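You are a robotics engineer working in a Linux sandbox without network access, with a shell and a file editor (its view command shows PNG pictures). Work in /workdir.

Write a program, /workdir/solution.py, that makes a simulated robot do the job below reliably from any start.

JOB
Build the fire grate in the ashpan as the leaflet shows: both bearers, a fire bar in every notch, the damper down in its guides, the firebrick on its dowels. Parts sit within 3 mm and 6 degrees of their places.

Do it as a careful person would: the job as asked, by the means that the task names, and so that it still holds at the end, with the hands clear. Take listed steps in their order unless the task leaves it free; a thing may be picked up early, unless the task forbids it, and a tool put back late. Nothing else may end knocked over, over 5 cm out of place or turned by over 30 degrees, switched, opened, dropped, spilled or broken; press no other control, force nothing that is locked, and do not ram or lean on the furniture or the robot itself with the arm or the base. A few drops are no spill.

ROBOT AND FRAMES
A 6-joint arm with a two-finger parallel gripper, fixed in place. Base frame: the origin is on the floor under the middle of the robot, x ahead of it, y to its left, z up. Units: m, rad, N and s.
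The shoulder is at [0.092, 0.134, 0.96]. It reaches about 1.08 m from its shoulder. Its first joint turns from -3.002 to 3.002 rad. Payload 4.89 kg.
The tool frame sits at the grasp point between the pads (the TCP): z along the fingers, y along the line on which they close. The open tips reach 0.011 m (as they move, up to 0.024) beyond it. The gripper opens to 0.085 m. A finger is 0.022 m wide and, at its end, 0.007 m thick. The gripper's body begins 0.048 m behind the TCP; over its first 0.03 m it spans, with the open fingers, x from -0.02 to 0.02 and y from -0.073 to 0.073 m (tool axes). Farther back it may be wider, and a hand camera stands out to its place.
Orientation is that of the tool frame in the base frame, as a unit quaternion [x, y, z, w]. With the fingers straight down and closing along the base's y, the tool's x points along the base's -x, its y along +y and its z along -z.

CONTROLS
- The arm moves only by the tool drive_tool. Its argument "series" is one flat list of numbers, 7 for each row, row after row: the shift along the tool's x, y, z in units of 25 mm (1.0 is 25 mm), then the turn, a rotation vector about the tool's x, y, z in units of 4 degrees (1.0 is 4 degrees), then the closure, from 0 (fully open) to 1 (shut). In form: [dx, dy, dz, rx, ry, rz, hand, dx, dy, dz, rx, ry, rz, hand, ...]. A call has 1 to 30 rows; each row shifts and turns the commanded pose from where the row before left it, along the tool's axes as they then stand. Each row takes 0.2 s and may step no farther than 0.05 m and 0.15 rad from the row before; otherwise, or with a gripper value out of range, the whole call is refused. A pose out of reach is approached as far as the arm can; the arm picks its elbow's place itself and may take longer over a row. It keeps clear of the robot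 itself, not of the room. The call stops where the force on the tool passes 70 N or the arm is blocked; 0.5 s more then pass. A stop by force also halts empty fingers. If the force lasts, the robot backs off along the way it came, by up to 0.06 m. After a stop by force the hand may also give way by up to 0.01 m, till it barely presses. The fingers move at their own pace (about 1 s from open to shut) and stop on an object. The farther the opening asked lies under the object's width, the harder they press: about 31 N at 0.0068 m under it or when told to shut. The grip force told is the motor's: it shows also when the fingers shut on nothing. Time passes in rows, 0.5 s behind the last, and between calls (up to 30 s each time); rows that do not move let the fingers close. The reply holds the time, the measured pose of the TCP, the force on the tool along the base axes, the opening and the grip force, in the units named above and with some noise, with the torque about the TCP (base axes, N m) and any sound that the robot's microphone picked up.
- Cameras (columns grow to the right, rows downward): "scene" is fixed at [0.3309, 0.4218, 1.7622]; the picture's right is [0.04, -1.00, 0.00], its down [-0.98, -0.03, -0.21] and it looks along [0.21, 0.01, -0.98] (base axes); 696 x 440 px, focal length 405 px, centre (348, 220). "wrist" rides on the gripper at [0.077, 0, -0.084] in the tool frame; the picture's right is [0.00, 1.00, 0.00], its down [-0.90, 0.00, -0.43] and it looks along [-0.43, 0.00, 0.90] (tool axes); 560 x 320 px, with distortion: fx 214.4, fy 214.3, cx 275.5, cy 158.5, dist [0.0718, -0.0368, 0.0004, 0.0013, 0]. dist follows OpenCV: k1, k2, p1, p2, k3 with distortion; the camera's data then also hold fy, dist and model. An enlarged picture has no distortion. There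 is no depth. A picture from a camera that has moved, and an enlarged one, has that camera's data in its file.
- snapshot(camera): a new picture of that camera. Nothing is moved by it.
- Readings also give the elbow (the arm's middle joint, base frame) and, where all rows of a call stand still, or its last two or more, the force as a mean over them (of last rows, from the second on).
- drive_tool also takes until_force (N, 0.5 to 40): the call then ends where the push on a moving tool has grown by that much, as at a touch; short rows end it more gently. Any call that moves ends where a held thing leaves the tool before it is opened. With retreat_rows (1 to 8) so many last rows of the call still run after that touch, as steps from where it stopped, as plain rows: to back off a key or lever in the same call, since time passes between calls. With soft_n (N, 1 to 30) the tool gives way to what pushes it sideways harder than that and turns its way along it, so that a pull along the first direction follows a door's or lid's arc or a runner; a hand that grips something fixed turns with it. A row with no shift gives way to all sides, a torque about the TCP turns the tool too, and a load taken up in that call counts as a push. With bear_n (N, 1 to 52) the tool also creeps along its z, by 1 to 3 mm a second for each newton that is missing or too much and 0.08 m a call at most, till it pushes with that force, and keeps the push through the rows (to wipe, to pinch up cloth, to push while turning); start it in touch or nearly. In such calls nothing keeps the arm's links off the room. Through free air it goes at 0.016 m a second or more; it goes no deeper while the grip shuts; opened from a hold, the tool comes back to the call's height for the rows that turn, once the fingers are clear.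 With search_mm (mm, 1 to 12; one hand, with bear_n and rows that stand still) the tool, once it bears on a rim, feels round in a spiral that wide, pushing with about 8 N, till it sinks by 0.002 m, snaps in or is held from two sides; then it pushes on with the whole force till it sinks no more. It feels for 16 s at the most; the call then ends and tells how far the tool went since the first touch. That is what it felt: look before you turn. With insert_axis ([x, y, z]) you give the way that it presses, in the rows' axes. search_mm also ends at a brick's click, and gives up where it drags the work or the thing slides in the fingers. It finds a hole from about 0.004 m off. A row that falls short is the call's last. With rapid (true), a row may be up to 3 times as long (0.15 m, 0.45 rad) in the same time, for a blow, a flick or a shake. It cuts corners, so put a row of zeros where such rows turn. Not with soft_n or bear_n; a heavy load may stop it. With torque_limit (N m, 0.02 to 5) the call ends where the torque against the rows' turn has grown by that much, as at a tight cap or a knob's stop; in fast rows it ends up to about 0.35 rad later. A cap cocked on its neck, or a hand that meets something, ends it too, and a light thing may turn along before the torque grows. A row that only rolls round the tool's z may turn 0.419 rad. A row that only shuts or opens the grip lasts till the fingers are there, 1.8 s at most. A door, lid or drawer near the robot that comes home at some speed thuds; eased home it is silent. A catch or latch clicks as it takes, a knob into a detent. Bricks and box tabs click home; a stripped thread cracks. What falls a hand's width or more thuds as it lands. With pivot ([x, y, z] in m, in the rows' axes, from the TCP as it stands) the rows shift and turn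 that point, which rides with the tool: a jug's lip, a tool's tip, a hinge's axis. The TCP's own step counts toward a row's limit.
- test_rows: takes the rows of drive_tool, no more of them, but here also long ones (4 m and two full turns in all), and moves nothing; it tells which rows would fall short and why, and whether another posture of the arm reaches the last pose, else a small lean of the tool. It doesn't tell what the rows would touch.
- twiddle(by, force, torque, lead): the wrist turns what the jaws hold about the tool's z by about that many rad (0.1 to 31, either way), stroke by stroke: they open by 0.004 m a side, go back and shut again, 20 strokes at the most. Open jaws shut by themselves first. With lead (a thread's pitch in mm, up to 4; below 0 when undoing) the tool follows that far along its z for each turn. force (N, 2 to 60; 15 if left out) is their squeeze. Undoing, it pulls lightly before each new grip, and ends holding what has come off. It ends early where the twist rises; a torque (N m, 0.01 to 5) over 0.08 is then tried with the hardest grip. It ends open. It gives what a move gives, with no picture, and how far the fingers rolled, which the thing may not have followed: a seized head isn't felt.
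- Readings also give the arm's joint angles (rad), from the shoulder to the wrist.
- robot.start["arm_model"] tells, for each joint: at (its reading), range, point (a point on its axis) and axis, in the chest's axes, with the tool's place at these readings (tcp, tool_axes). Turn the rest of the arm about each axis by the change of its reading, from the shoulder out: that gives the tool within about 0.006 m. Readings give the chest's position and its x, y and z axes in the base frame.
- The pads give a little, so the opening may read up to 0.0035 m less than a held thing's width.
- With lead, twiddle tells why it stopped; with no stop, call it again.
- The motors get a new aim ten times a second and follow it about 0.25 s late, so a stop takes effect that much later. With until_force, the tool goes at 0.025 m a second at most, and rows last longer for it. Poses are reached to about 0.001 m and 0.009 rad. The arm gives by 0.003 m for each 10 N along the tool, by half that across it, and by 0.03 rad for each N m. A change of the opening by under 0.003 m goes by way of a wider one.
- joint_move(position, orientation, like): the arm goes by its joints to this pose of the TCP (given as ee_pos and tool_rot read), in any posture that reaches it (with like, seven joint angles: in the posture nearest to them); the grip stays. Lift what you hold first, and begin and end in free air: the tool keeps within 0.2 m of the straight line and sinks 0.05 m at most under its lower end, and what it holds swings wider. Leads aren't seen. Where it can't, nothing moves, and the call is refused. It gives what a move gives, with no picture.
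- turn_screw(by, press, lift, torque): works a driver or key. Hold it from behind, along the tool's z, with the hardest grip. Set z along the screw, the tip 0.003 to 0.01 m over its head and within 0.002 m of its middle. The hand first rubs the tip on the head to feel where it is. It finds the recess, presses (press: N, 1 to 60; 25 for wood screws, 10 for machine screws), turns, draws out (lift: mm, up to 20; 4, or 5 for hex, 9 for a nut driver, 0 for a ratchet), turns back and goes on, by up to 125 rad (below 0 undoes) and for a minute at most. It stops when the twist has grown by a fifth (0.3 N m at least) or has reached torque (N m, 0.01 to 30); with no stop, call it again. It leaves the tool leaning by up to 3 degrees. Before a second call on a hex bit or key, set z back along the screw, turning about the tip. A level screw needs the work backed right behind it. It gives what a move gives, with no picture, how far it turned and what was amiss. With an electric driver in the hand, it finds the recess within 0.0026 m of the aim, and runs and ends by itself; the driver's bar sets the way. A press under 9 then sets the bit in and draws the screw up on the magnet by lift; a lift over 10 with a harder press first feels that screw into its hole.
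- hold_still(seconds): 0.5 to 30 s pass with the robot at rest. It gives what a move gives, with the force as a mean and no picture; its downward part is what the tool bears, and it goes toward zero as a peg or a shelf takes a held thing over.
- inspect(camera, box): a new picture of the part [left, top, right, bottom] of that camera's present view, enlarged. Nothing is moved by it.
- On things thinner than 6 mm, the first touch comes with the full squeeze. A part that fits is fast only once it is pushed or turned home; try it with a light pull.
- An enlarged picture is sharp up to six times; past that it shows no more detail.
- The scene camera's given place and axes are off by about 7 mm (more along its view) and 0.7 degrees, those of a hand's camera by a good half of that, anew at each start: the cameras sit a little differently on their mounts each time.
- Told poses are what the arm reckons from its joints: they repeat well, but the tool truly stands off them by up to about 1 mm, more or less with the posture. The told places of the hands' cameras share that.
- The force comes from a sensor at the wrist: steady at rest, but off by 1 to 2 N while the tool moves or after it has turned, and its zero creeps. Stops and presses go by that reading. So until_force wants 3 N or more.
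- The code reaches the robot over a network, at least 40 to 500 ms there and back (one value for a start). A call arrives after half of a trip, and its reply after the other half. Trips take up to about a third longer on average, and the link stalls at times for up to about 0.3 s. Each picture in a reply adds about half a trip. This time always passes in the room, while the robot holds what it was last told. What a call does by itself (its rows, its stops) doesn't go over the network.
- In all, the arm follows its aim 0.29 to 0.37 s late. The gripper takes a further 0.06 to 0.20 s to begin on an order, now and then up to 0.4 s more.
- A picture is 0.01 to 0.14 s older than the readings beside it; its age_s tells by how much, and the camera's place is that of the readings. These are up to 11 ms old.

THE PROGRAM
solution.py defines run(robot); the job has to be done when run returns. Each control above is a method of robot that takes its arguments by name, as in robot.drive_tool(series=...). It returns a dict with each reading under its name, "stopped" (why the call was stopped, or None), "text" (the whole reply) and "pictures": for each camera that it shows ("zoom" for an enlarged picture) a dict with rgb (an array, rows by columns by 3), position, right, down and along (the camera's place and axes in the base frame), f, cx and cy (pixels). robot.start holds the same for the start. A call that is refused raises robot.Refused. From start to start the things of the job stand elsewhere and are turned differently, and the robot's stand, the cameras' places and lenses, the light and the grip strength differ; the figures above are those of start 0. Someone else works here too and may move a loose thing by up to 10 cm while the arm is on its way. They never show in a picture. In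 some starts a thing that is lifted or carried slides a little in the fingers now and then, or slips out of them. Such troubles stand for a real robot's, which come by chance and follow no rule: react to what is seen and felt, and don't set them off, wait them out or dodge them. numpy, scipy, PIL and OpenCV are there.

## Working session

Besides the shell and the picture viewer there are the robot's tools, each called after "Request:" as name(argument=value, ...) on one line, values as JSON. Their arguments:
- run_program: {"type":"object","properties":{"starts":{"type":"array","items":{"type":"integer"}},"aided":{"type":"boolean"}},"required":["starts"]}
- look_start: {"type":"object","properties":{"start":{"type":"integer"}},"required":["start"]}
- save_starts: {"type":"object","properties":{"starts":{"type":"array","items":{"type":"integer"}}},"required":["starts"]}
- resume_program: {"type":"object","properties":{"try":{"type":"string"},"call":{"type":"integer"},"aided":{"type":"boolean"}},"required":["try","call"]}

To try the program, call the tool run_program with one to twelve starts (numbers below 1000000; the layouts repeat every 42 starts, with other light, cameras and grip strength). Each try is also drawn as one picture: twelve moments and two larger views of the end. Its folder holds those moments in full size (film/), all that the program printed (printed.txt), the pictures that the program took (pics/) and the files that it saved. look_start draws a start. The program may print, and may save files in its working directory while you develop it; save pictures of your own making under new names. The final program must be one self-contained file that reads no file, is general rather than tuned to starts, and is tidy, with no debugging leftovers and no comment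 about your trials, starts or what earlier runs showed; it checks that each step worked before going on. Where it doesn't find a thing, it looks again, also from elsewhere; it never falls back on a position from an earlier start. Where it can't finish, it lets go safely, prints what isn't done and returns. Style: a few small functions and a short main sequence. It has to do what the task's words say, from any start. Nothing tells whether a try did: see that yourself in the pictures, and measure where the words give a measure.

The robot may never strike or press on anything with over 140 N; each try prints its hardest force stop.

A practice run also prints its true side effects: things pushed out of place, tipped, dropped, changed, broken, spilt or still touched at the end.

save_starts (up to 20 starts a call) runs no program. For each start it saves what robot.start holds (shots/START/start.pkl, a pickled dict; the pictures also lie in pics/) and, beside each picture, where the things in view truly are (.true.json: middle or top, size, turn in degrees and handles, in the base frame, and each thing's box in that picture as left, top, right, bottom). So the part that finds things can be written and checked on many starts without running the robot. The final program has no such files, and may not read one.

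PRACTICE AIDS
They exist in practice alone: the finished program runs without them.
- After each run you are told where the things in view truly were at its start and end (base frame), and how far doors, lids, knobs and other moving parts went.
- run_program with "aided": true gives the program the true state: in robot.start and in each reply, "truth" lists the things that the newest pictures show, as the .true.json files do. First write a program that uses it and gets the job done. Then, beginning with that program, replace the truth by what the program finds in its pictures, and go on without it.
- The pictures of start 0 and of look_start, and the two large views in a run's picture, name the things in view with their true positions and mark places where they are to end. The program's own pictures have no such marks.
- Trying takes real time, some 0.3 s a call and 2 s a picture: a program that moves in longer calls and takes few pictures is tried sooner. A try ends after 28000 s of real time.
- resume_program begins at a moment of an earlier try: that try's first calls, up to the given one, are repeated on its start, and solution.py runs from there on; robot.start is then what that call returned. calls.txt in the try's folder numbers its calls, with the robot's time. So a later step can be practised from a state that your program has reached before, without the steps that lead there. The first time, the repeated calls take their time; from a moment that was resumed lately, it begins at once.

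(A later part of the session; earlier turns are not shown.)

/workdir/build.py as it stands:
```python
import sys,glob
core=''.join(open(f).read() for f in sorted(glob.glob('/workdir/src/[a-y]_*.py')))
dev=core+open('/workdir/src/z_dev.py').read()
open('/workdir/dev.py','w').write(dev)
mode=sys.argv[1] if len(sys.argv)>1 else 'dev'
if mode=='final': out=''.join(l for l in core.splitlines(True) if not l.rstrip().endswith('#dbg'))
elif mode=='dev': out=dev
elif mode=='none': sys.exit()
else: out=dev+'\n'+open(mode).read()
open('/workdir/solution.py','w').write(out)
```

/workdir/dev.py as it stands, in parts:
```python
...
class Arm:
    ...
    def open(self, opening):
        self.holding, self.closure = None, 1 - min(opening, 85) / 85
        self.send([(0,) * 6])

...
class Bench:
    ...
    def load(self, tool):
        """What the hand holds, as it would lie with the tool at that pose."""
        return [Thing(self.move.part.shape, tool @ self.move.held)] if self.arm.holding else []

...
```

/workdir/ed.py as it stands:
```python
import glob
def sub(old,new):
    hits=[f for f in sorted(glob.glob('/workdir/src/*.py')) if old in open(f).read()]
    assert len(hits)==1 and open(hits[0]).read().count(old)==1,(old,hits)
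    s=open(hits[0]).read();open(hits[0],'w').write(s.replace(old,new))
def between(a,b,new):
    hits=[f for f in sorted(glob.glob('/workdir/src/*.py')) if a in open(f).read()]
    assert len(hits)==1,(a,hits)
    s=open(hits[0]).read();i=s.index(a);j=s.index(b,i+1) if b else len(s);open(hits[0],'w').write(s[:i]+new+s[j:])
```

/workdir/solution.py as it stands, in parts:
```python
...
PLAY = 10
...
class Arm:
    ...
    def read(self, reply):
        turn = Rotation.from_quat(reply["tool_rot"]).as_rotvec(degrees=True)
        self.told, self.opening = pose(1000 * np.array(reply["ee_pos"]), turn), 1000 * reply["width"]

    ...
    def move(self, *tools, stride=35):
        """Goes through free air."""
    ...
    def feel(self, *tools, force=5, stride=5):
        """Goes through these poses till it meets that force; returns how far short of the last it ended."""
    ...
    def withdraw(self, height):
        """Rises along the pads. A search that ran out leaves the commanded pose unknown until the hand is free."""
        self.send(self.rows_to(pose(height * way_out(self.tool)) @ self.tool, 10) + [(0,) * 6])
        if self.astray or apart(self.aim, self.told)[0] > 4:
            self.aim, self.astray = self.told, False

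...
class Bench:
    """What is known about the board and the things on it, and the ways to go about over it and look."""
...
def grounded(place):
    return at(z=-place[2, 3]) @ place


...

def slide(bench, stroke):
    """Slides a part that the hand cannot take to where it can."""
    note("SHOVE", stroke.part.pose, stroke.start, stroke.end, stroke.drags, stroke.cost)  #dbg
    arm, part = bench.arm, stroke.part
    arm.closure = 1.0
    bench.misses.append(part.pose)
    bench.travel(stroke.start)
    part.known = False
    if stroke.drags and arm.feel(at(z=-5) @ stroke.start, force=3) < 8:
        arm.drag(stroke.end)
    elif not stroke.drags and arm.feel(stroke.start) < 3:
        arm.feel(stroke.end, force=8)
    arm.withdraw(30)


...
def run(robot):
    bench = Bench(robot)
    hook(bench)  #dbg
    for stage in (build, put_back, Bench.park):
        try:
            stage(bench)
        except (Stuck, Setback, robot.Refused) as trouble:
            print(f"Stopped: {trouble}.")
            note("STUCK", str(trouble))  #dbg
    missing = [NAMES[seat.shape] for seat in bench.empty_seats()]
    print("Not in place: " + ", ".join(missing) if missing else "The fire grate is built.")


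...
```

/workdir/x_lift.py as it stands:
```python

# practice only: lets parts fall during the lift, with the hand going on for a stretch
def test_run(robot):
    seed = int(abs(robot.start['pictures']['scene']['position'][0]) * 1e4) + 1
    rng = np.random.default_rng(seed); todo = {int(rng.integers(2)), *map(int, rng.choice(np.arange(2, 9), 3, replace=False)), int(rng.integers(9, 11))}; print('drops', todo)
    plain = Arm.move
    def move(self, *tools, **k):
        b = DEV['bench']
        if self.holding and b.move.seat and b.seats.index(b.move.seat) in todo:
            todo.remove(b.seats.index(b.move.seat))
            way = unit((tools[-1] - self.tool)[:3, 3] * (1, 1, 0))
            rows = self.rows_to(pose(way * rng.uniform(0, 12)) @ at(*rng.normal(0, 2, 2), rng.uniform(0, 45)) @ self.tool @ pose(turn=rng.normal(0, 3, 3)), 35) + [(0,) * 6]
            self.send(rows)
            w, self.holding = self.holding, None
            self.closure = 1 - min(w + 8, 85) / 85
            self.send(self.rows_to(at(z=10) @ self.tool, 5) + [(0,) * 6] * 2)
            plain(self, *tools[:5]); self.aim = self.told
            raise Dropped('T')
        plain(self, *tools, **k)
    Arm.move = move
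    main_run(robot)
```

Request:
resume_program(try="031_start1060", call=102, aided=true)

```text
start 1060: the program ran to its end; ended at 431 s after 46 calls; force stops 0; side effects: none; picture: runs/036_start1060/film.png
truly, at the start (base frame, m): grate bearer middle [0.859, 0.35, 0.765], turned -45.0 degrees; grate bearer middle [0.894, 0.315, 0.765], turned -45.0 degrees; fire bar middle [0.46, 0.552, 0.763], turned -45.0 degrees; fire bar middle [0.488, 0.58, 0.763], turned -45.0 degrees; fire bar middle [0.516, 0.608, 0.763], turned -45.0 degrees; fire bar middle [0.544, 0.636, 0.763], turned -45.0 degrees; fire bar middle [0.573, 0.665, 0.763], turned -45.0 degrees; fire bar middle [0.601, 0.693, 0.763], turned -45.0 degrees; fire bar middle [0.629, 0.721, 0.763], turned -45.0 degrees; damper plate middle [0.976, 0.297, 0.781], turned -45.0 degrees; firebrick middle [0.774, 0.214, 0.775], turned -149.0 degrees
truly, at the end (base frame, m): grate bearer middle [0.707, 0.523, 0.78], turned -45.0 degrees; grate bearer middle [0.778, 0.452, 0.78], turned -45.0 degrees; fire bar middle [0.46, 0.552, 0.763], turned -45.0 degrees; fire bar middle [0.488, 0.58, 0.763], turned -45.0 degrees; fire bar middle [0.516, 0.608, 0.763], turned -45.0 degrees; fire bar middle [0.544, 0.636, 0.763], turned -45.0 degrees; fire bar middle [0.573, 0.665, 0.763], turned -45.0 degrees; fire bar middle [0.601, 0.693, 0.763], turned -45.0 degrees; fire bar middle [0.629, 0.721, 0.763], turned -45.0 degrees; damper plate middle [0.976, 0.297, 0.781], turned -45.0 degrees; firebrick middle [0.774, 0.214, 0.775], turned -149.0 degrees; ashpan middle [0.748, 0.482, 0.767], turned -45.0 degrees; fire grate board middle [0.718, 0.463, 0.752], turned -45.0 degrees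; leaflet middle [0.984, 0.623, 0.873], turned -42.0 degrees
test done
real 127
```

```bash
cd /workdir; for d in runs/03[3-6]_*; do echo $d; grep "PLAN\|SHOVE\|SETBACK\|STOP\|lowered\|groped\|STUCK\|REACH" $d/dbg.txt | cut -c1-190 | head -30; done
```

```text
runs/033_start1023
[3/520 #1] PLAN fire bar 4.297 25 0.000 0.000 <0.0 -0.0 12.5|-0.4 72.3 164.7> <100.0 -85.0 12.5|-132.6 -0.2 -0.4>
[22/542 #9] lowered -0.286 1.624 <-0.2 1.2 -1.6|-0.1 0.1 -0.0>
[106/584 #29] PLAN fire bar 31.678 7 52.501 37.552 <-5.3 0.0 12.1|-79.5 0.0 161.5> <-60.0 -85.0 76.0|-69.3 -69.3 -69.3>
[139/638 #37] lowered -2 0.954 <-1.5 0.3 -0.0|0.0 0.0 0.2>
[154/652 #45] PLAN fire bar 19.631 7 30.000 60.006 <14.5 0.0 25.2|155.9 -0.0 -90.0> <0.3 22.1 41.6|-0.0 -0.0 -179.9>
[176/674 #54] lowered 11.388 11.579 <-10.2 0.5 -5.4|0.2 0.1 0.1>
runs/034_start1010
[3/976 #1] PLAN fire bar 3.396 24 0.000 0.000 <0.0 -0.0 12.3|-0.1 70.1 165.8> <260.0 -85.0 12.3|-125.7 -52.1 22.0>
[27/1000 #9] lowered 0.089 1.341 <1.0 -0.7 -1.3|-0.1 0.4 -0.1>
[268/1154 #57] PLAN fire bar 31.033 7 52.509 37.539 <5.3 0.0 12.1|-0.0 52.5 0.0> <-60.0 -85.0 76.0|69.3 -69.3 69.3>
[304/1209 #65] lowered -2 1.055 <0.7 0.5 -0.8|-0.1 0.3 0.3>
[321/1225 #73] PLAN fire bar 19.312 7 30.000 60.023 <-14.5 0.0 25.2|0.0 120.0 0.0> <0.1 60.8 41.6|0.0 0.0 -0.0>
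[342/1249 #82] lowered 10.986 11.030 <9.6 0.2 -5.4|-0.2 0.1 -0.2>
runs/035_start1057
[12/1339 #1] SHOVE <-136.0 166.6 -5.9|90.5 0.6 0.5> <-136.0 166.6 21.8|-91.0 155.3 0.0> <-126.2 184.1 21.8|-91.0 155.3 0.0> True 7.498
[100/1390 #17] PLAN fire bar 52.167 28 30.001 60.027 <11.5 0.0 24.1|29.6 -110.4 110.4> <-60.0 -85.0 76.0|69.3 69.3 -69.3>
[131/1439 #25] lowered -2 0.258 <-0.0 0.5 -0.6|-0.0 0.1 0.0>
[145/1453 #33] PLAN fire bar 19.400 7 30.000 59.991 <-14.5 0.0 25.2|155.9 -0.0 90.0> <0.2 -3.9 41.6|-0.0 -0.0 -180.0>
[164/1475 #42] lowered 11.881 11.693 <10.3 -0.3 -5.5|0.2 -0.1 -0.1>
runs/036_start1060
[5/322 #1] PLAN grate bearer 3.683 31 0.000 0.000 <-0.0 0.0 19.3|-90.5 90.5 52.6> <100.0 -85.0 10.8|-23.6 -57.1 -40.7>
[35/346 #9] lowered -2 1.503 <-1.1 0.2 -1.5|-0.2 -0.3 -0.3>
[90/390 #29] PLAN grate bearer 3.123 6 0.127 0.066 <0.0 0.0 12.3|127.2 127.2 0.1> <50.0 35.2 31.2|-0.0 -0.0 -180.0>
[114/417 #38] lowered -2 -0.420 <-0.1 -0.0 0.4|0.1 -0.1 0.3>
```

```bash
cd /workdir && cut -c1-210 runs/034_start1010/dbg.txt | head -40
```

```text
[3/976 #1] PLAN fire bar 3.396 24 0.000 0.000 <0.0 -0.0 12.3|-0.1 70.1 165.8> <260.0 -85.0 12.3|-125.7 -52.1 22.0>
[8/981 #3] confirm fire bar 1 0.768 <-247.8 -24.6 13.2|-134.1 0.1 0.1> [0.84 0.77 0.75] TRUE-est [ 0.6  0.7 -0.8] yaw 0.0 tilt 134/134
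[27/1000 #9] lowered 0.089 1.341 <1.0 -0.7 -1.3|-0.1 0.4 -0.1>
[41/1015 #17] confirm fire bar 3 0.289 <259.9 -85.0 12.2|-125.7 -52.1 22.0> [0.29 0.46 0.34] TRUE-est [ 0.4 -0.7  2.3] yaw 45.0 tilt 180/134
[61/1026 #23] search fire bar [259.93 -85.01  12.22] 110 0.121 <260.2 -86.0 14.8|68.6 -165.8 -1.4>
[84/1046 #29] examine fire bar 3 0.151 <260.5 -86.3 13.7|69.0 -165.8 -2.1> TRUE-est [-0.2  0.6  0.8] yaw 45.0 tilt 180/179
[84/1046 #29] confirm fire bar 3 0.498 <260.5 -86.5 14.4|-69.0 166.2 0.4> [0.72 0.55 0.5 ] TRUE-est [-0.1  0.8  0.1] yaw 45.0 tilt 180/180
[95/1061 #31] tile <-525.2 -206.2 25.6|176.8 -3.9 27.9> 0.061
[101/1061 #32] tile <-224.3 -105.6 40.8|-6.2 129.2 -88.0> -0.003
[107/1061 #33] tile <65.3 -282.2 13.4|15.3 1.0 88.4> 0.239
[113/1061 #34] tile <258.6 -86.0 14.4|-6.3 4.5 -134.5> 0.144
[119/1061 #35] tile <352.7 -262.5 -1.6|-56.3 -93.6 86.7> 0.013
[125/1061 #36] tile <-299.4 -10.3 34.0|-43.5 -48.8 76.4> -0.023
[131/1061 #37] tile <-216.5 -70.3 43.0|17.0 64.1 -143.4> -0.016
[137/1061 #38] tile <26.1 41.3 60.3|17.6 -108.4 -122.3> 0.056
[143/1061 #39] tile <256.5 -88.5 15.1|6.2 -1.3 45.1> 0.151
[149/1061 #40] tile <282.5 -65.4 21.3|7.4 -3.9 43.1> 0.096
[155/1061 #41] tile <-324.9 119.8 20.1|-22.2 -6.0 -53.0> -0.027
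[162/1061 #42] tile <-181.6 346.0 8.3|124.6 -107.0 -18.0> 0.002
[169/1061 #43] tile <-97.0 296.3 32.9|-38.2 -0.0 15.3> 0.035
[175/1061 #44] tile <118.5 304.1 51.6|-7.4 -153.1 53.2> 0.000
[182/1061 #45] tile <276.3 253.6 7.5|25.2 -6.1 2.1> -0.025
[182/1061 #45] ranking [ 0.12  0.11  0.09  0.03  0.03  0.02  0.    0.    0.    0.   -0.   -0.   -0.   -0.01 -0.01]
[203/1135 #51] search fire bar [258.61 -85.99  14.41] 40 0.152 <260.1 -85.8 14.0|-165.5 -68.6 0.4>
[224/1154 #57] examine fire bar 3 0.151 <260.3 -86.2 13.5|-68.9 166.2 1.8> TRUE-est [0.1 0.5 1. ] yaw 45.0 tilt 180/179
[224/1154 #57] confirm fire bar 3 0.604 <260.3 -86.5 14.9|-69.0 165.7 -1.6> [0.73 0.63 0.6 ] TRUE-est [ 0.1  0.8 -0.4] yaw 45.0 tilt 180/179
[268/1154 #57] PLAN fire bar 31.033 7 52.509 37.539 <5.3 0.0 12.1|-0.0 52.5 0.0> <-60.0 -85.0 76.0|69.3 -69.3 69.3>
[287/1189 #59] confirm fire bar 1 0.640 <260.2 -86.3 14.9|-68.7 165.8 -1.6> [0.73 0.58 0.64] TRUE-est [ 0.1  0.6 -0.4] yaw 45.0 tilt 180/179
[304/1209 #65] lowered -2 1.055 <0.7 0.5 -0.8|-0.1 0.3 0.3>
[319/1225 #73] confirm fire bar 3 0.764 <-60.6 -86.7 75.7|69.4 -69.3 69.4> [0.83 0.91 0.76] TRUE-est [-0.2  1.6  0.8] yaw 200.0 tilt 90/90
[321/1225 #73] PLAN fire bar 19.312 7 30.000 60.023 <-14.5 0.0 25.2|0.0 120.0 0.0> <0.1 60.8 41.6|0.0 0.0 -0.0>
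[325/1231 #75] confirm fire bar 1 0.988 <-60.4 -86.8 75.7|69.4 -69.3 69.4> [0.77 0.99 0.99] TRUE-est [-0.3  1.7  0.8] yaw 200.0 tilt 90/90
[339/1245 #81] pan 1 0.672 <-0.7 35.0 0.0|0.0 0.0 -0.1>
[342/1249 #82] lowered 10.986 11.030 <9.6 0.2 -5.4|-0.2 0.1 -0.2>
[356/1264 #90] pan 3 0.882 <0.2 34.9 0.0|0.0 0.0 0.0>
[356/1264 #90] confirm fire bar 3 0.841 <0.6 60.9 41.6|0.0 -0.0 0.0> [0.84 0.99 1.  ] TRUE-est [-0.2  1.   0.8] yaw 180.0 tilt 0/0
```

```bash
cd /workdir && rm -rf src_bak_036 && cp -r src src_bak_036 && python3 build.py x_lift.py && python3 -m py_compile solution.py
```

```text
(no output)
```

Request:
run_program(starts=[127,130,133,136,139,142,145,148,151,154], aided=true)

```text
start 127: the program ran to its end; ended at 1162 s after 430 calls; force stops 0; side effects: none; picture: runs/037_start127/film.png
truly, at the start (base frame, m): grate bearer middle [0.824, 0.315, 0.765], turned -45.0 degrees; grate bearer middle [0.859, 0.279, 0.765], turned -45.0 degrees; fire bar middle [0.424, 0.516, 0.763], turned -45.0 degrees; fire bar middle [0.453, 0.544, 0.763], turned -45.0 degrees; fire bar middle [0.481, 0.573, 0.763], turned -45.0 degrees; fire bar middle [0.509, 0.601, 0.763], turned -45.0 degrees; fire bar middle [0.537, 0.629, 0.763], turned -45.0 degrees; fire bar middle [0.566, 0.658, 0.763], turned -45.0 degrees; fire bar middle [0.594, 0.686, 0.763], turned -45.0 degrees; damper plate middle [0.94, 0.262, 0.781], turned -45.0 degrees; firebrick middle [0.974, 0.176, 0.766], turned -57.0 degrees
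truly, at the end (base frame, m): grate bearer middle [0.672, 0.488, 0.78], turned -45.0 degrees; grate bearer middle [0.743, 0.417, 0.78], turned -45.0 degrees; fire bar middle [0.681, 0.425, 0.791], turned 135.0 degrees; fire bar middle [0.735, 0.481, 0.791], turned -45.0 degrees; fire bar middle [0.726, 0.471, 0.791], turned -45.0 degrees; fire bar middle [0.717, 0.462, 0.791], turned -45.0 degrees; fire bar middle [0.708, 0.452, 0.791], turned -45.0 degrees; fire bar middle [0.698, 0.443, 0.791], turned -45.0 degrees; fire bar middle [0.69, 0.434, 0.791], turned -45.0 degrees; damper plate middle [0.643, 0.517, 0.785], turned -45.0 degrees; firebrick middle [0.779, 0.381, 0.805], turned -45.0 degrees
drops {0, 4, 7, 8, 10}
Setback: T.
Setback: T.
Setback: T.
Setback: the part slipped out of the fingers.
Setback: T.
Setback: the part slipped out of the fingers.
Setback: T.
The fire grate is built.
real 2103

start 130: the program ran to its end; ended at 1556 s after 573 calls; force stops 0; side effects: none; picture: runs/037_start130/film.png
truly, at the start (base frame, m): grate bearer middle [0.894, 0.244, 0.765], turned -45.0 degrees; grate bearer middle [0.93, 0.209, 0.765], turned -45.0 degrees; fire bar middle [0.495, 0.445, 0.763], turned -45.0 degrees; fire bar middle [0.523, 0.474, 0.763], turned -45.0 degrees; fire bar middle [0.552, 0.502, 0.763], turned -45.0 degrees; fire bar middle [0.58, 0.53, 0.763], turned -45.0 degrees; fire bar middle [0.608, 0.559, 0.763], turned -45.0 degrees; fire bar middle [0.636, 0.587, 0.763], turned -45.0 degrees; fire bar middle [0.665, 0.615, 0.763], turned -45.0 degrees; damper plate middle [1.011, 0.191, 0.781], turned -45.0 degrees; firebrick middle [0.909, 0.038, 0.775], turned 15.0 degrees
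truly, at the end (base frame, m): grate bearer middle [0.742, 0.417, 0.78], turned -45.0 degrees; grate bearer middle [0.813, 0.346, 0.78], turned -45.0 degrees; fire bar middle [0.806, 0.409, 0.791], turned -45.0 degrees; fire bar middle [0.76, 0.363, 0.791], turned -45.0 degrees; fire bar middle [0.768, 0.372, 0.791], turned -45.0 degrees; fire bar middle [0.787, 0.391, 0.791], turned -45.0 degrees; fire bar middle [0.778, 0.381, 0.791], turned -45.0 degrees; fire bar middle [0.751, 0.353, 0.791], turned 135.0 degrees; fire bar middle [0.796, 0.399, 0.791], turned -45.0 degrees; damper plate middle [0.714, 0.446, 0.785], turned -45.0 degrees; firebrick middle [0.849, 0.311, 0.805], turned -45.0 degrees
drops {1, 4, 6, 8, 10}
Setback: T.
Setback: the fingers did not close on the part.
Setback: T.
Setback: T.
Setback: T.
Setback: T.
The fire grate is built.
real 3213

start 133: the program ran to its end; ended at 1369 s after 487 calls; force stops 0; side effects: none; picture: runs/037_start133/film.png
truly, at the start (base frame, m): grate bearer middle [0.859, 0.209, 0.765], turned -45.0 degrees; grate bearer middle [0.894, 0.173, 0.765], turned -45.0 degrees; fire bar middle [0.46, 0.41, 0.763], turned -45.0 degrees; fire bar middle [0.488, 0.438, 0.763], turned -45.0 degrees; fire bar middle [0.516, 0.467, 0.763], turned -45.0 degrees; fire bar middle [0.544, 0.495, 0.763], turned -45.0 degrees; fire bar middle [0.573, 0.523, 0.763], turned -45.0 degrees; fire bar middle [0.601, 0.552, 0.763], turned -45.0 degrees; fire bar middle [0.629, 0.58, 0.763], turned -45.0 degrees; damper plate middle [0.976, 0.156, 0.781], turned -45.0 degrees; firebrick middle [1.022, 0.085, 0.766], turned 139.0 degrees; fire grate board middle [0.718, 0.322, 0.752], turned -45.0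 degrees; ashpan middle [0.748, 0.341, 0.767], turned -45.0 degrees
truly, at the end (base frame, m): grate bearer middle [0.724, 0.366, 0.78], turned -46.0 degrees; grate bearer middle [0.794, 0.294, 0.78], turned -46.0 degrees; fire bar middle [0.787, 0.357, 0.791], turned -46.0 degrees; fire bar middle [0.74, 0.312, 0.791], turned -46.0 degrees; fire bar middle [0.732, 0.303, 0.791], turned -46.0 degrees; fire bar middle [0.769, 0.339, 0.791], turned -46.0 degrees; fire bar middle [0.759, 0.331, 0.791], turned -46.0 degrees; fire bar middle [0.751, 0.321, 0.791], turned -46.0 degrees; fire bar middle [0.778, 0.348, 0.791], turned -46.0 degrees; damper plate middle [0.696, 0.395, 0.785], turned -46.0 degrees; firebrick middle [0.829, 0.258, 0.805], turned 135.0 degrees
drops {1, 3, 5, 7, 10}
Setback: T.
Setback: T.
Setback: T.
Setback: the fingers did not close on the part.
Setback: T.
Setback: T.
The fire grate is built.
real 2547

start 136: the program ran to its end; ended at 1160 s after 430 calls; force stops 0; side effects: none; picture: runs/037_start136/film.png
truly, at the start (base frame, m): grate bearer middle [0.859, 0.35, 0.765], turned -45.0 degrees; grate bearer middle [0.894, 0.315, 0.765], turned -45.0 degrees; fire bar middle [0.46, 0.552, 0.763], turned -45.0 degrees; fire bar middle [0.488, 0.58, 0.763], turned -45.0 degrees; fire bar middle [0.516, 0.608, 0.763], turned -45.0 degrees; fire bar middle [0.544, 0.636, 0.763], turned -45.0 degrees; fire bar middle [0.573, 0.665, 0.763], turned -45.0 degrees; fire bar middle [0.601, 0.693, 0.763], turned -45.0 degrees; fire bar middle [0.629, 0.721, 0.763], turned -45.0 degrees; damper plate middle [0.976, 0.297, 0.781], turned -45.0 degrees; firebrick middle [0.774, 0.214, 0.775], turned -149.0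 degrees
truly, at the end (base frame, m): grate bearer middle [0.707, 0.524, 0.78], turned -45.0 degrees; grate bearer middle [0.778, 0.453, 0.78], turned -45.0 degrees; fire bar middle [0.716, 0.46, 0.791], turned -45.0 degrees; fire bar middle [0.77, 0.515, 0.791], turned -45.0 degrees; fire bar middle [0.761, 0.507, 0.791], turned -45.0 degrees; fire bar middle [0.752, 0.498, 0.791], turned -45.0 degrees; fire bar middle [0.743, 0.488, 0.791], turned -45.0 degrees; fire bar middle [0.733, 0.479, 0.791], turned -45.0 degrees; fire bar middle [0.724, 0.47, 0.791], turned 135.0 degrees; damper plate middle [0.679, 0.552, 0.785], turned -45.0 degrees; firebrick middle [0.814, 0.417, 0.805], turned 135.0 degrees
drops {0, 6, 7, 8, 9}
Setback: T.
Setback: T.
Setback: T.
Setback: T.
Setback: T.
Setback: the damper plate does not go down.
The fire grate is built.
real 2148

start 139: the program ran to its end; ended at 1113 s after 420 calls; force stops 0; side effects: none; picture: runs/037_start139/film.png
truly, at the start (base frame, m): grate bearer middle [0.859, 0.209, 0.765], turned -45.0 degrees; grate bearer middle [0.894, 0.173, 0.765], turned -45.0 degrees; fire bar middle [0.46, 0.41, 0.763], turned -45.0 degrees; fire bar middle [0.488, 0.438, 0.763], turned -45.0 degrees; fire bar middle [0.516, 0.467, 0.763], turned -45.0 degrees; fire bar middle [0.544, 0.495, 0.763], turned -45.0 degrees; fire bar middle [0.573, 0.523, 0.763], turned -45.0 degrees; fire bar middle [0.601, 0.552, 0.763], turned -45.0 degrees; fire bar middle [0.629, 0.58, 0.763], turned -45.0 degrees; damper plate middle [0.976, 0.156, 0.781], turned -45.0 degrees; firebrick middle [0.861, -0.003, 0.775], turned 46.0 degrees
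truly, at the end (base frame, m): grate bearer middle [0.707, 0.382, 0.78], turned -45.0 degrees; grate bearer middle [0.778, 0.311, 0.78], turned -45.0 degrees; fire bar middle [0.715, 0.318, 0.791], turned -45.0 degrees; fire bar middle [0.77, 0.374, 0.791], turned -45.0 degrees; fire bar middle [0.761, 0.365, 0.791], turned -45.0 degrees; fire bar middle [0.752, 0.356, 0.791], turned 135.0 degrees; fire bar middle [0.742, 0.347, 0.791], turned -45.0 degrees; fire bar middle [0.733, 0.337, 0.791], turned -45.0 degrees; fire bar middle [0.724, 0.328, 0.791], turned -45.0 degrees; damper plate middle [0.679, 0.41, 0.785], turned -45.0 degrees; firebrick middle [0.814, 0.276, 0.805], turned -45.0 degrees
drops {1, 2, 3, 5, 9}
Setback: T.
Setback: T.
Setback: T.
Setback: T.
Setback: the arm did not get where it should.
The fire grate is built.
real 1957

start 142: the program ran to its end; ended at 1088 s after 403 calls; force stops 0; side effects: none; picture: runs/037_start142/film.png
truly, at the start (base frame, m): grate bearer middle [0.824, 0.244, 0.765], turned -45.0 degrees; grate bearer middle [0.859, 0.209, 0.765], turned -45.0 degrees; fire bar middle [0.424, 0.445, 0.763], turned -45.0 degrees; fire bar middle [0.453, 0.474, 0.763], turned -45.0 degrees; fire bar middle [0.481, 0.502, 0.763], turned -45.0 degrees; fire bar middle [0.509, 0.53, 0.763], turned -45.0 degrees; fire bar middle [0.537, 0.559, 0.763], turned -45.0 degrees; fire bar middle [0.566, 0.587, 0.763], turned -45.0 degrees; fire bar middle [0.594, 0.615, 0.763], turned -45.0 degrees; damper plate middle [0.94, 0.191, 0.781], turned -45.0 degrees; firebrick middle [0.755, 0.076, 0.775], turned -25.0 degrees
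truly, at the end (base frame, m): grate bearer middle [0.672, 0.418, 0.78], turned -45.0 degrees; grate bearer middle [0.742, 0.346, 0.78], turned -45.0 degrees; fire bar middle [0.68, 0.354, 0.791], turned -45.0 degrees; fire bar middle [0.734, 0.41, 0.791], turned 135.0 degrees; fire bar middle [0.726, 0.4, 0.791], turned -45.0 degrees; fire bar middle [0.716, 0.391, 0.791], turned -45.0 degrees; fire bar middle [0.708, 0.382, 0.791], turned -45.0 degrees; fire bar middle [0.699, 0.372, 0.791], turned -45.0 degrees; fire bar middle [0.688, 0.363, 0.791], turned -45.0 degrees; damper plate middle [0.643, 0.446, 0.785], turned 135.0 degrees; firebrick middle [0.778, 0.311, 0.805], turned -45.0 degrees
drops {0, 3, 6, 8, 9}
Setback: T.
Setback: T.
Setback: T.
Setback: the part slipped out of the fingers.
Setback: T.
Setback: T.
Setback: the part slipped out of the fingers.
The fire grate is built.
real 1862

start 145: the program ran to its end; ended at 1199 s after 463 calls; force stops 0; side effects: none; picture: runs/037_start145/film.png
truly, at the start (base frame, m): grate bearer middle [0.753, 0.244, 0.765], turned -45.0 degrees; grate bearer middle [0.788, 0.209, 0.765], turned -45.0 degrees; fire bar middle [0.354, 0.445, 0.763], turned -45.0 degrees; fire bar middle [0.382, 0.474, 0.763], turned -45.0 degrees; fire bar middle [0.41, 0.502, 0.763], turned -45.0 degrees; fire bar middle [0.438, 0.53, 0.763], turned -45.0 degrees; fire bar middle [0.467, 0.559, 0.763], turned -45.0 degrees; fire bar middle [0.495, 0.587, 0.763], turned -45.0 degrees; fire bar middle [0.523, 0.615, 0.763], turned -45.0 degrees; damper plate middle [0.87, 0.191, 0.781], turned -45.0 degrees; firebrick middle [0.734, 0.083, 0.775], turned 9.0 degrees
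truly, at the end (base frame, m): grate bearer middle [0.601, 0.417, 0.78], turned -45.0 degrees; grate bearer middle [0.672, 0.347, 0.78], turned -45.0 degrees; fire bar middle [0.665, 0.409, 0.791], turned -45.0 degrees; fire bar middle [0.619, 0.363, 0.791], turned -45.0 degrees; fire bar middle [0.61, 0.354, 0.791], turned 135.0 degrees; fire bar middle [0.646, 0.391, 0.791], turned -45.0 degrees; fire bar middle [0.636, 0.382, 0.791], turned -45.0 degrees; fire bar middle [0.627, 0.373, 0.791], turned -45.0 degrees; fire bar middle [0.655, 0.4, 0.791], turned -44.0 degrees; damper plate middle [0.572, 0.446, 0.785], turned -45.0 degrees; firebrick middle [0.707, 0.311, 0.805], turned -45.0 degrees
drops {1, 3, 5, 7, 10}
Setback: T.
Setback: the fingers did not close on the part.
Setback: T.
Setback: T.
Setback: T.
Setback: T.
The fire grate is built.
real 2687

start 148: the program ran to its end; ended at 1164 s after 450 calls; force stops 0; side effects: none; picture: runs/037_start148/film.png
truly, at the start (base frame, m): grate bearer middle [0.859, 0.279, 0.765], turned -45.0 degrees; grate bearer middle [0.894, 0.244, 0.765], turned -45.0 degrees; fire bar middle [0.46, 0.481, 0.763], turned -45.0 degrees; fire bar middle [0.488, 0.509, 0.763], turned -45.0 degrees; fire bar middle [0.516, 0.537, 0.763], turned -45.0 degrees; fire bar middle [0.544, 0.566, 0.763], turned -45.0 degrees; fire bar middle [0.573, 0.594, 0.763], turned -45.0 degrees; fire bar middle [0.601, 0.622, 0.763], turned -45.0 degrees; fire bar middle [0.629, 0.651, 0.763], turned -45.0 degrees; damper plate middle [0.976, 0.226, 0.781], turned -45.0 degrees; firebrick middle [0.777, 0.101, 0.773], turned -73.0 degrees
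truly, at the end (base frame, m): grate bearer middle [0.708, 0.453, 0.78], turned -45.0 degrees; grate bearer middle [0.778, 0.382, 0.78], turned -45.0 degrees; fire bar middle [0.77, 0.445, 0.791], turned -45.0 degrees; fire bar middle [0.725, 0.398, 0.791], turned -45.0 degrees; fire bar middle [0.734, 0.408, 0.791], turned -45.0 degrees; fire bar middle [0.716, 0.389, 0.791], turned 135.0 degrees; fire bar middle [0.742, 0.417, 0.791], turned -45.0 degrees; fire bar middle [0.752, 0.427, 0.791], turned -45.0 degrees; fire bar middle [0.762, 0.435, 0.791], turned -45.0 degrees; damper plate middle [0.678, 0.481, 0.785], turned -45.0 degrees; firebrick middle [0.813, 0.346, 0.805], turned -45.0 degrees
drops {0, 3, 4, 6, 10}
Setback: T.
Setback: T.
Setback: the part slipped out of the fingers.
Setback: T.
Setback: T.
Setback: the part slipped out of the fingers.
Setback: T.
The fire grate is built.
real 2253

start 151: the program ran to its end; ended at 1031 s after 417 calls; force stops 0; side effects: none; picture: runs/037_start151/film.png
truly, at the start (base frame, m): grate bearer middle [0.859, 0.279, 0.765], turned -45.0 degrees; grate bearer middle [0.894, 0.244, 0.765], turned -45.0 degrees; fire bar middle [0.46, 0.481, 0.763], turned -45.0 degrees; fire bar middle [0.488, 0.509, 0.763], turned -45.0 degrees; fire bar middle [0.516, 0.537, 0.763], turned -45.0 degrees; fire bar middle [0.544, 0.566, 0.763], turned -45.0 degrees; fire bar middle [0.573, 0.594, 0.763], turned -45.0 degrees; fire bar middle [0.601, 0.622, 0.763], turned -45.0 degrees; fire bar middle [0.629, 0.651, 0.763], turned -45.0 degrees; damper plate middle [0.976, 0.226, 0.781], turned -45.0 degrees; firebrick middle [0.81, 0.1, 0.775], turned -175.0 degrees
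truly, at the end (base frame, m): grate bearer middle [0.707, 0.453, 0.78], turned 135.0 degrees; grate bearer middle [0.777, 0.382, 0.78], turned -45.0 degrees; fire bar middle [0.715, 0.389, 0.791], turned -45.0 degrees; fire bar middle [0.77, 0.444, 0.791], turned -45.0 degrees; fire bar middle [0.761, 0.435, 0.791], turned -45.0 degrees; fire bar middle [0.751, 0.426, 0.791], turned -45.0 degrees; fire bar middle [0.742, 0.417, 0.791], turned -45.0 degrees; fire bar middle [0.733, 0.408, 0.791], turned -45.0 degrees; fire bar middle [0.724, 0.399, 0.791], turned -45.0 degrees; damper plate middle [0.678, 0.481, 0.785], turned -45.0 degrees; firebrick middle [0.814, 0.346, 0.805], turned 135.0 degrees
drops {0, 2, 5, 7, 10}
Setback: T.
Setback: the fingers did not close on the part.
Setback: the fingers did not close on the part.
Setback: T.
Setback: T.
Setback: T.
Setback: T.
The fire grate is built.
real 2660

start 154: the program ran to its end; ended at 1009 s after 397 calls; force stops 0; side effects: none; picture: runs/037_start154/film.png
truly, at the start (base frame, m): grate bearer middle [0.859, 0.209, 0.765], turned -45.0 degrees; grate bearer middle [0.894, 0.173, 0.765], turned -45.0 degrees; fire bar middle [0.46, 0.41, 0.763], turned -45.0 degrees; fire bar middle [0.488, 0.438, 0.763], turned -45.0 degrees; fire bar middle [0.516, 0.467, 0.763], turned -45.0 degrees; fire bar middle [0.544, 0.495, 0.763], turned -45.0 degrees; fire bar middle [0.573, 0.523, 0.763], turned -45.0 degrees; fire bar middle [0.601, 0.552, 0.763], turned -45.0 degrees; fire bar middle [0.629, 0.58, 0.763], turned -45.0 degrees; damper plate middle [0.976, 0.156, 0.781], turned -45.0 degrees; firebrick middle [0.738, 0.094, 0.775], turned -140.0 degrees
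truly, at the end (base frame, m): grate bearer middle [0.707, 0.382, 0.78], turned -45.0 degrees; grate bearer middle [0.778, 0.311, 0.78], turned -45.0 degrees; fire bar middle [0.716, 0.318, 0.791], turned 135.0 degrees; fire bar middle [0.77, 0.374, 0.791], turned 135.0 degrees; fire bar middle [0.761, 0.365, 0.791], turned -45.0 degrees; fire bar middle [0.752, 0.355, 0.791], turned -45.0 degrees; fire bar middle [0.743, 0.346, 0.791], turned -45.0 degrees; fire bar middle [0.734, 0.337, 0.791], turned -45.0 degrees; fire bar middle [0.724, 0.328, 0.791], turned 135.0 degrees; damper plate middle [0.678, 0.411, 0.785], turned -45.0 degrees; firebrick middle [0.813, 0.275, 0.805], turned 135.0 degrees
drops {1, 6, 7, 8, 9}
Setback: T.
Setback: T.
Setback: T.
Setback: T.
Setback: T.
The fire grate is built.
real 1944
```

```bash
cd /workdir; grep "PLAN\|SHOVE\|SETBACK\|STOP\|groped\|STUCK\|REACH\|pan 3" runs/037_start133/dbg.txt | cut -c1-190 | tail -32; echo; grep -B4 -A12 "did not get" runs/037_start139/dbg.txt | cut -c1-220
```

```text
[850/427 #154] PLAN fire bar 3.312 24 0.000 0.000 <0.0 -0.0 12.5|-0.3 69.5 165.9> <260.0 -85.0 12.5|-126.0 -52.3 21.7>
[1106/508 #182] PLAN fire bar 31.967 7 52.518 38.194 <5.3 0.0 12.1|-0.0 51.8 -0.0> <-60.0 -85.0 76.0|69.3 -69.3 69.3>
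[1167/578 #198] PLAN fire bar 20.097 7 30.000 59.909 <-14.5 0.0 25.2|0.0 120.1 -0.0> <23.2 47.9 41.6|0.0 0.0 179.3>
[1210/619 #215] pan 3 0.888 <23.0 35.0 0.0|0.0 0.0 -0.7>
[1220/619 #215] PLAN fire bar 6.482 7 0.074 0.007 <-0.0 0.0 29.4|-0.0 -180.0 0.0> <22.8 22.0 41.6|0.0 0.0 -0.7>
[1258/656 #232] pan 3 0.898 <23.0 34.9 0.0|0.0 0.0 -0.7>
[1264/656 #232] PLAN fire bar 6.449 7 0.040 0.006 <-0.0 -0.0 29.4|-0.0 -180.0 0.0> <23.3 60.9 41.6|0.0 0.0 -0.7>
[1287/680 #242] SETBACK T
[1385/712 #254] PLAN fire bar 7.522 26 0.000 0.000 <-0.2 -0.0 35.9|2.6 159.1 -76.5> <260.1 -84.9 13.9|50.1 16.8 43.6>
[1404/737 #261] SETBACK the fingers did not close on the part
[1491/770 #273] PLAN fire bar 6.464 7 0.000 0.000 <0.0 0.0 29.4|-0.0 -180.0 -0.0> <23.3 60.9 41.6|0.0 0.0 -0.7>
[1541/812 #290] pan 3 0.866 <23.1 34.9 0.0|0.0 0.0 -0.8>
[1545/812 #290] PLAN fire bar 6.424 7 0.091 0.006 <0.0 0.0 29.4|-0.0 180.0 0.0> <22.8 8.9 41.6|0.0 0.0 -0.8>
[1589/850 #307] pan 3 0.897 <23.1 34.8 0.0|0.0 0.0 -0.7>
[1591/850 #307] PLAN fire bar 6.210 7 0.025 0.012 <0.0 -0.0 27.4|-0.0 180.0 -0.0> <23.6 73.7 41.6|0.0 0.0 -0.7>
[1613/873 #317] SETBACK T
[1765/905 #329] PLAN fire bar 33.744 28 60.021 30.256 <-4.4 -0.0 11.3|52.2 90.9 -90.9> <260.0 -85.0 76.0|69.3 -69.3 69.3>
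[1832/972 #345] PLAN fire bar 19.718 7 52.500 37.395 <-8.5 0.0 30.1|-0.0 142.6 -0.0> <23.6 73.7 41.6|0.0 0.0 -0.7>
[1879/1010 #362] pan 3 0.867 <23.1 34.8 0.0|0.0 0.0 -0.7>
[1909/1010 #362] PLAN fire bar 3.091 27 0.000 0.000 <-0.2 0.0 13.5|3.7 152.3 -87.6> <260.1 -84.9 13.2|58.4 19.3 43.3>
[2057/1104 #390] PLAN fire bar 5.602 7 0.277 0.013 <0.0 0.0 27.4|-0.0 -180.0 -0.0> <22.6 -4.2 41.6|0.0 0.0 -0.7>
[2134/1143 #407] pan 3 0.894 <23.0 35.0 0.0|0.0 0.0 -0.7>
[2136/1143 #407] PLAN damper plate 6.013 8 7.500 7.500 <2.4 0.0 42.7|123.4 -123.4 -8.1> <-67.6 36.1 35.3|0.0 0.0 -0.7>
[2211/1181 #424] pan 3 0.842 <23.0 34.9 0.0|0.0 0.0 -0.7>
[2214/1181 #424] PLAN firebrick 6.194 22 15.748 14.728 <2.8 0.0 22.2|119.4 -119.4 -15.4> <123.3 33.7 55.0|0.0 0.0 -0.7>
[2248/1206 #434] SETBACK T
[2349/1237 #446] PLAN firebrick 19.938 68 15.000 15.423 <1.6 0.0 10.2|-0.0 -74.6 -0.0> <180.0 -85.0 11.0|0.0 90.0 0.0>
[2438/1305 #462] PLAN firebrick 13.391 68 60.000 30.086 <-7.0 -0.0 5.8|0.0 -149.9 -0.0> <123.3 33.7 55.0|0.0 0.0 -0.7>
[2506/1335 #472] STOP stopped in row 2: it sank and bears again, or is held from two sides; the commanded pose is now the measured one
[2506/1335 #472] groped True [2.42 0.14 2.11]
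[2525/1349 #480] pan 3 0.843 <22.9 34.7 0.0|0.0 0.0 -0.7>
[2539/1360 #486] pan 3 0.913 <22.8 34.9 0.0|0.0 0.0 -0.7>

[1732/952 #356] confirm fire bar 3 0.954 <0.4 -4.1 41.7|0.2 -0.0 0.0> [0.95 0.98 0.97] TRUE-est [-0.1 -0.2  0.4] yaw 0.0 tilt 0/0
[1736/952 #356] PLAN damper plate 5.937 8 7.500 7.500 <2.4 0.0 42.7|123.4 -123.4 -8.1> <-90.7 34.9 35.3|0.0 0.0 0.1>
[1743/958 #358] confirm damper plate 1 0.832 <299.7 66.0 31.5|0.0 0.0 -0.0> [0.84 0.82 0.83] TRUE-est [-0.6  0.8  0.6] yaw 0.0 tilt 0/0
[1754/968 #363] REACH out of reach, approached as far as the arm can: row 2 (row 2: joint 3 at its end (1 is at the shoulder); short by 0.018 m and 0.052 rad)
[1759/974 #366] SETBACK the arm did not get where it should
[1795/984 #372] search damper plate [299.73  65.95  31.5 ] 110 0.295 <328.0 7.1 3.4|65.2 64.3 -71.2>
[1826/1006 #378] examine damper plate 3 0.266 <328.1 6.8 2.3|68.3 -66.3 71.4> TRUE-est [-0.5  0.7  0.8] yaw -89.0 tilt 88/87
[1826/1006 #378] confirm damper plate 3 0.830 <328.2 6.6 2.7|67.5 -66.3 71.6> [0.87 0.85 0.83] TRUE-est [-0.6  0.9  0.4] yaw -89.0 tilt 88/87
[1829/1006 #378] PLAN damper plate 28.025 56 45.000 41.604 <-8.9 -0.0 19.5|168.3 0.0 -63.9> <-90.7 34.9 35.3|-0.0 -0.0 -179.9>
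[1843/1023 #381] confirm damper plate 1 0.955 <327.9 6.7 2.7|67.6 -66.3 71.7> [0.99 0.91 0.96] TRUE-est [-0.3  0.8  0.4] yaw -89.0 tilt 88/87
[1861/1037 #387] pan 1 0.920 <-0.3 34.9 0.0|0.0 0.0 0.0>
[1868/1042 #388] lowered 3.538 5.301 <-4.0 0.2 -3.5|0.0 -0.2 0.1>
[1884/1056 #396] pan 3 0.777 <-0.1 35.1 0.0|0.0 0.0 0.1>
[1884/1056 #396] confirm damper plate 3 0.884 <-90.4 35.3 35.0|0.0 0.0 -179.9> [0.88 0.91 0.96] TRUE-est [ 0.1 -0.2  1.1] yaw 0.0 tilt 0/0
[1887/1056 #396] PLAN firebrick 3.062 68 0.117 0.303 <0.0 0.0 4.8|-180.0 -0.0 -0.5> <100.2 35.2 55.0|-0.0 -0.0 -179.9>
[1893/1063 #398] confirm firebrick 1 0.909 <331.4 -127.3 25.1|0.3 0.2 -89.1> [0.91 0.7  0.98] TRUE-est [-0.5  0.3  1.1] yaw 91.0 tilt 0/0
[1908/1076 #404] pan 1 0.853 <-0.1 35.6 0.0|0.0 0.0 -0.0>
```

```bash
cd /workdir && grep "PLAN\|SHOVE\|SETBACK\|STOP\|groped\|STUCK\|REACH\|pan \|survey" runs/037_start133/dbg.txt | cut -c1-190 | head -16; grep -h "REACH" runs/0[23]*/dbg.txt | cut -c1-200 | head; sed -n 360,368p runs/037_start139/calls.txt; python3 - <<'E'
import pickle
L=pickle.load(open('runs/037_start139/log.pkl','rb'))
for i in range(358,368):
    r=L[i][2]
    if 'ee_pos' in r: print(i,L[i][0],len(L[i][1].get('series',[]))//7,r['ee_pos'],r.get('joint angles'),r['stopped'])
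E
```

```text
[61/40 #15] survey 0.868 <717.3 321.0 747.8|-0.0 0.0 -44.9> <-0.1 35.1 0.0|0.0 0.0 0.0> <-3.4 -4.3 3.5|-0.3 -0.1 0.0> <-2.8 -5.3 -2.2|-0.5 -0.2 -0.1>
[395/140 #43] PLAN grate bearer 3.340 6 0.000 0.000 <0.0 0.0 12.3|-127.3 127.3 0.0> <-50.1 35.1 31.2|0.0 0.0 0.0>
[415/163 #51] pan 1 0.968 <-0.2 35.1 0.0|0.0 0.0 -0.0>
[433/182 #60] pan 3 0.870 <-0.1 35.1 0.0|0.0 0.0 0.0>
[435/182 #60] PLAN grate bearer 3.417 6 0.000 0.000 <0.0 0.0 12.3|-127.3 127.3 0.0> <49.9 35.1 31.2|0.0 0.0 0.0>
[453/205 #70] SETBACK T
[534/237 #82] PLAN grate bearer 3.408 6 0.450 0.075 <0.0 0.0 12.3|-127.2 -127.2 0.1> <49.9 35.1 31.2|-0.0 -0.0 -180.0>
[553/259 #90] pan 1 0.952 <-0.2 35.0 0.0|0.0 0.0 -0.0>
[574/279 #99] pan 3 0.851 <-0.1 35.0 0.0|0.0 0.0 0.0>
[576/279 #99] PLAN fire bar 3.689 7 0.000 0.000 <0.0 0.0 12.4|-0.0 -180.0 -0.0> <-0.1 35.0 41.6|0.0 0.0 0.0>
[592/295 #107] pan 1 0.066 <0.4 35.3 0.0|0.0 0.0 -0.4>
[605/306 #113] pan 3 0.167 <-0.7 35.2 0.0|0.0 0.0 -0.6>
[665/334 #121] pan 3 0.901 <23.0 35.0 0.0|0.0 0.0 -0.8>
[697/355 #124] STOP stopped in row 2: it sank and bears again, or is held from two sides; the commanded pose is now the measured one
[697/355 #124] groped True [-0.5   1.99 21.41]
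[710/369 #132] pan 3 0.880 <23.0 34.9 0.0|0.0 0.0 -0.7>
[473/220 #67] REACH out of reach, approached as far as the arm can: row 1 (row 1: joint 3 at its end (1 is at the shoulder); short by 0.004 m and 0.017 rad)
[843/555 #196] REACH out of reach, approached as far as the arm can: row 3 (row 3: joint 3 at its end (1 is at the shoulder); short by 0.008 m and 0.0 rad)
[1340/968 #371] REACH out of reach, approached as far as the arm can: row 1 (row 1: joint 3 at its end (1 is at the shoulder); short by 0.009 m and 0.035 rad)
[981/398 #129] REACH out of reach, approached as far as the arm can: row 2 (row 2: joint 3 at its end (1 is at the shoulder); short by 0.0 m and 0.0 rad)
[1438/446 #159] REACH out of reach, approached as far as the arm can: row 5 (row 5: joint 3 at its end (1 is at the shoulder); short by 0.004 m and 0.017 rad)
[1439/447 #160] REACH out of reach, approached as far as the arm can: row 2 (row 2: joint 3 at its end (1 is at the shoulder); short by 0.011 m and 0.0 rad)
[2152/516 #176] REACH out of reach, approached as far as the arm can: row 5 (row 5: joint 3 at its end (1 is at the shoulder); short by 0.003 m and 0.017 rad)
[2154/517 #177] REACH out of reach, approached as far as the arm can: row 2 (row 2: joint 3 at its end (1 is at the shoulder); short by 0.011 m and 0.0 rad)
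[2683/588 #193] REACH out of reach, approached as far as the arm can: row 5 (row 5: joint 3 at its end (1 is at the shoulder); short by 0.004 m and 0.017 rad)
[2684/589 #194] REACH out of reach, approached as far as the arm can: row 2 (row 2: joint 3 at its end (1 is at the shoulder); short by 0.011 m and 0.0 rad)
360 963.2 s drive_tool
361 965.0 s drive_tool
362 966.7 s drive_tool
363 968.1 s drive_tool
364 969.9 s drive_tool
365 972.0 s drive_tool
366 974.0 s drive_tool
367 976.6 s drive_tool
368 977.0 s inspect
359 drive_tool 1 [0.9734, 0.1515, 0.8571] [-0.007, 1.22, 0.0, 0.398, 1.709, 1.475, -0.785] None
360 drive_tool 8 [0.9742, 0.1526, 0.8219] [-0.005, 1.243, 0.0, 0.443, 1.777, 1.475, -0.784] None
361 drive_tool 1 [0.9742, 0.1526, 0.8221] [-0.005, 1.241, 0.0, 0.443, 1.777, 1.475, -0.784] None
362 drive_tool 4 [0.9749, 0.1529, 0.8463] [-0.005, 1.234, 0.0, 0.398, 1.723, 1.475, -0.784] None
363 drive_tool 3 [0.971, 0.1571, 0.8724] [0.016, 1.339, 0.0, 0.101, 1.485, 1.532, -0.757] None
364 drive_tool 4 [0.9718, 0.1536, 0.8636] [0.0, 1.223, 0.0, 0.372, 1.681, 1.487, -0.78] None
365 drive_tool 6 [0.8832, 0.2283, 0.8623] [0.075, 0.915, 0.0, 1.005, 2.061, 1.44, -0.707] None
366 drive_tool 5 [0.8832, 0.228, 0.8928] [0.075, 0.887, 0.0, 0.974, 2.004, 1.44, -0.707] None
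367 drive_tool 8 [0.9452, 0.0953, 0.9671] [-0.047, 1.028, 0.0, 0.497, 1.628, 1.56, -1.436] None
```

```bash
cd /workdir && python3 - <<'E'
from ed import *
sub('''def slide(bench, stroke):''','''def let_go(bench):
    """Sets a part that could not be taken back down on whatever lies under it."""
    arm = bench.arm
    if arm.holding:
        arm.feel(grounded(arm.tool), force=3)
        arm.open(bench.move.width + PLAY)
        arm.withdraw(30)


def slide(bench, stroke):''')
sub('''    for stage in (build, put_back, Bench.park):
        try:
            stage(bench)
        except (Stuck, Setback, robot.Refused) as trouble:''','''    for stage in (build, put_back, let_go, Bench.park):
        try:
            stage(bench)
        except (Stuck, Setback, ValueError, robot.Refused) as trouble:''')
E
python3 build.py final; python3 -m py_compile solution.py; wc -l solution.py; awk 'length>120' solution.py; python3 -m pyflakes solution.py 2>&1 | head; grep -n "note(\|hook\|dbg\|truth\|open(" solution.py | grep -v "arm.open\|self.open\|def open"
python3 - <<'E'
import ast,re,collections
s=open('/workdir/solution.py').read();t=ast.parse(s)
names=set()
for n in ast.walk(t):
    if isinstance(n,(ast.FunctionDef,ast.ClassDef)): names.add(n.name)
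    if isinstance(n,ast.Name) and isinstance(n.ctx,ast.Store): names.add(n.id)
    if isinstance(n,ast.Attribute) and isinstance(n.ctx,ast.Store): names.add(n.attr)
    if isinstance(n,ast.arg): names.add(n.arg)
print([n for n in names if len(re.findall(r'\b%s\b'%n,s))<2])
# unused locals
for f in ast.walk(t):
    if isinstance(f,ast.FunctionDef):
        st={n.id for n in ast.walk(f) if isinstance(n,ast.Name) and isinstance(n.ctx,ast.Store)}|{a.arg for a in f.args.args}
        ld={n.id for n in ast.walk(f) if isinstance(n,ast.Name) and isinstance(n.ctx,ast.Load)}
        if st-ld-{'_','self'}: print(f.name,st-ld)
print(sorted([(f.end_lineno-f.lineno+1,f.name) for f in ast.walk(t) if isinstance(f,ast.FunctionDef)])[-8:])
E
```

```text
1257 solution.py
python3.13: No module named pyflakes
[]
[(17, '__init__'), (17, '__init__'), (17, 'build'), (17, 'depth_map'), (19, 'survey'), (20, 'pick'), (22, '__init__'), (26, 'fit')]
```

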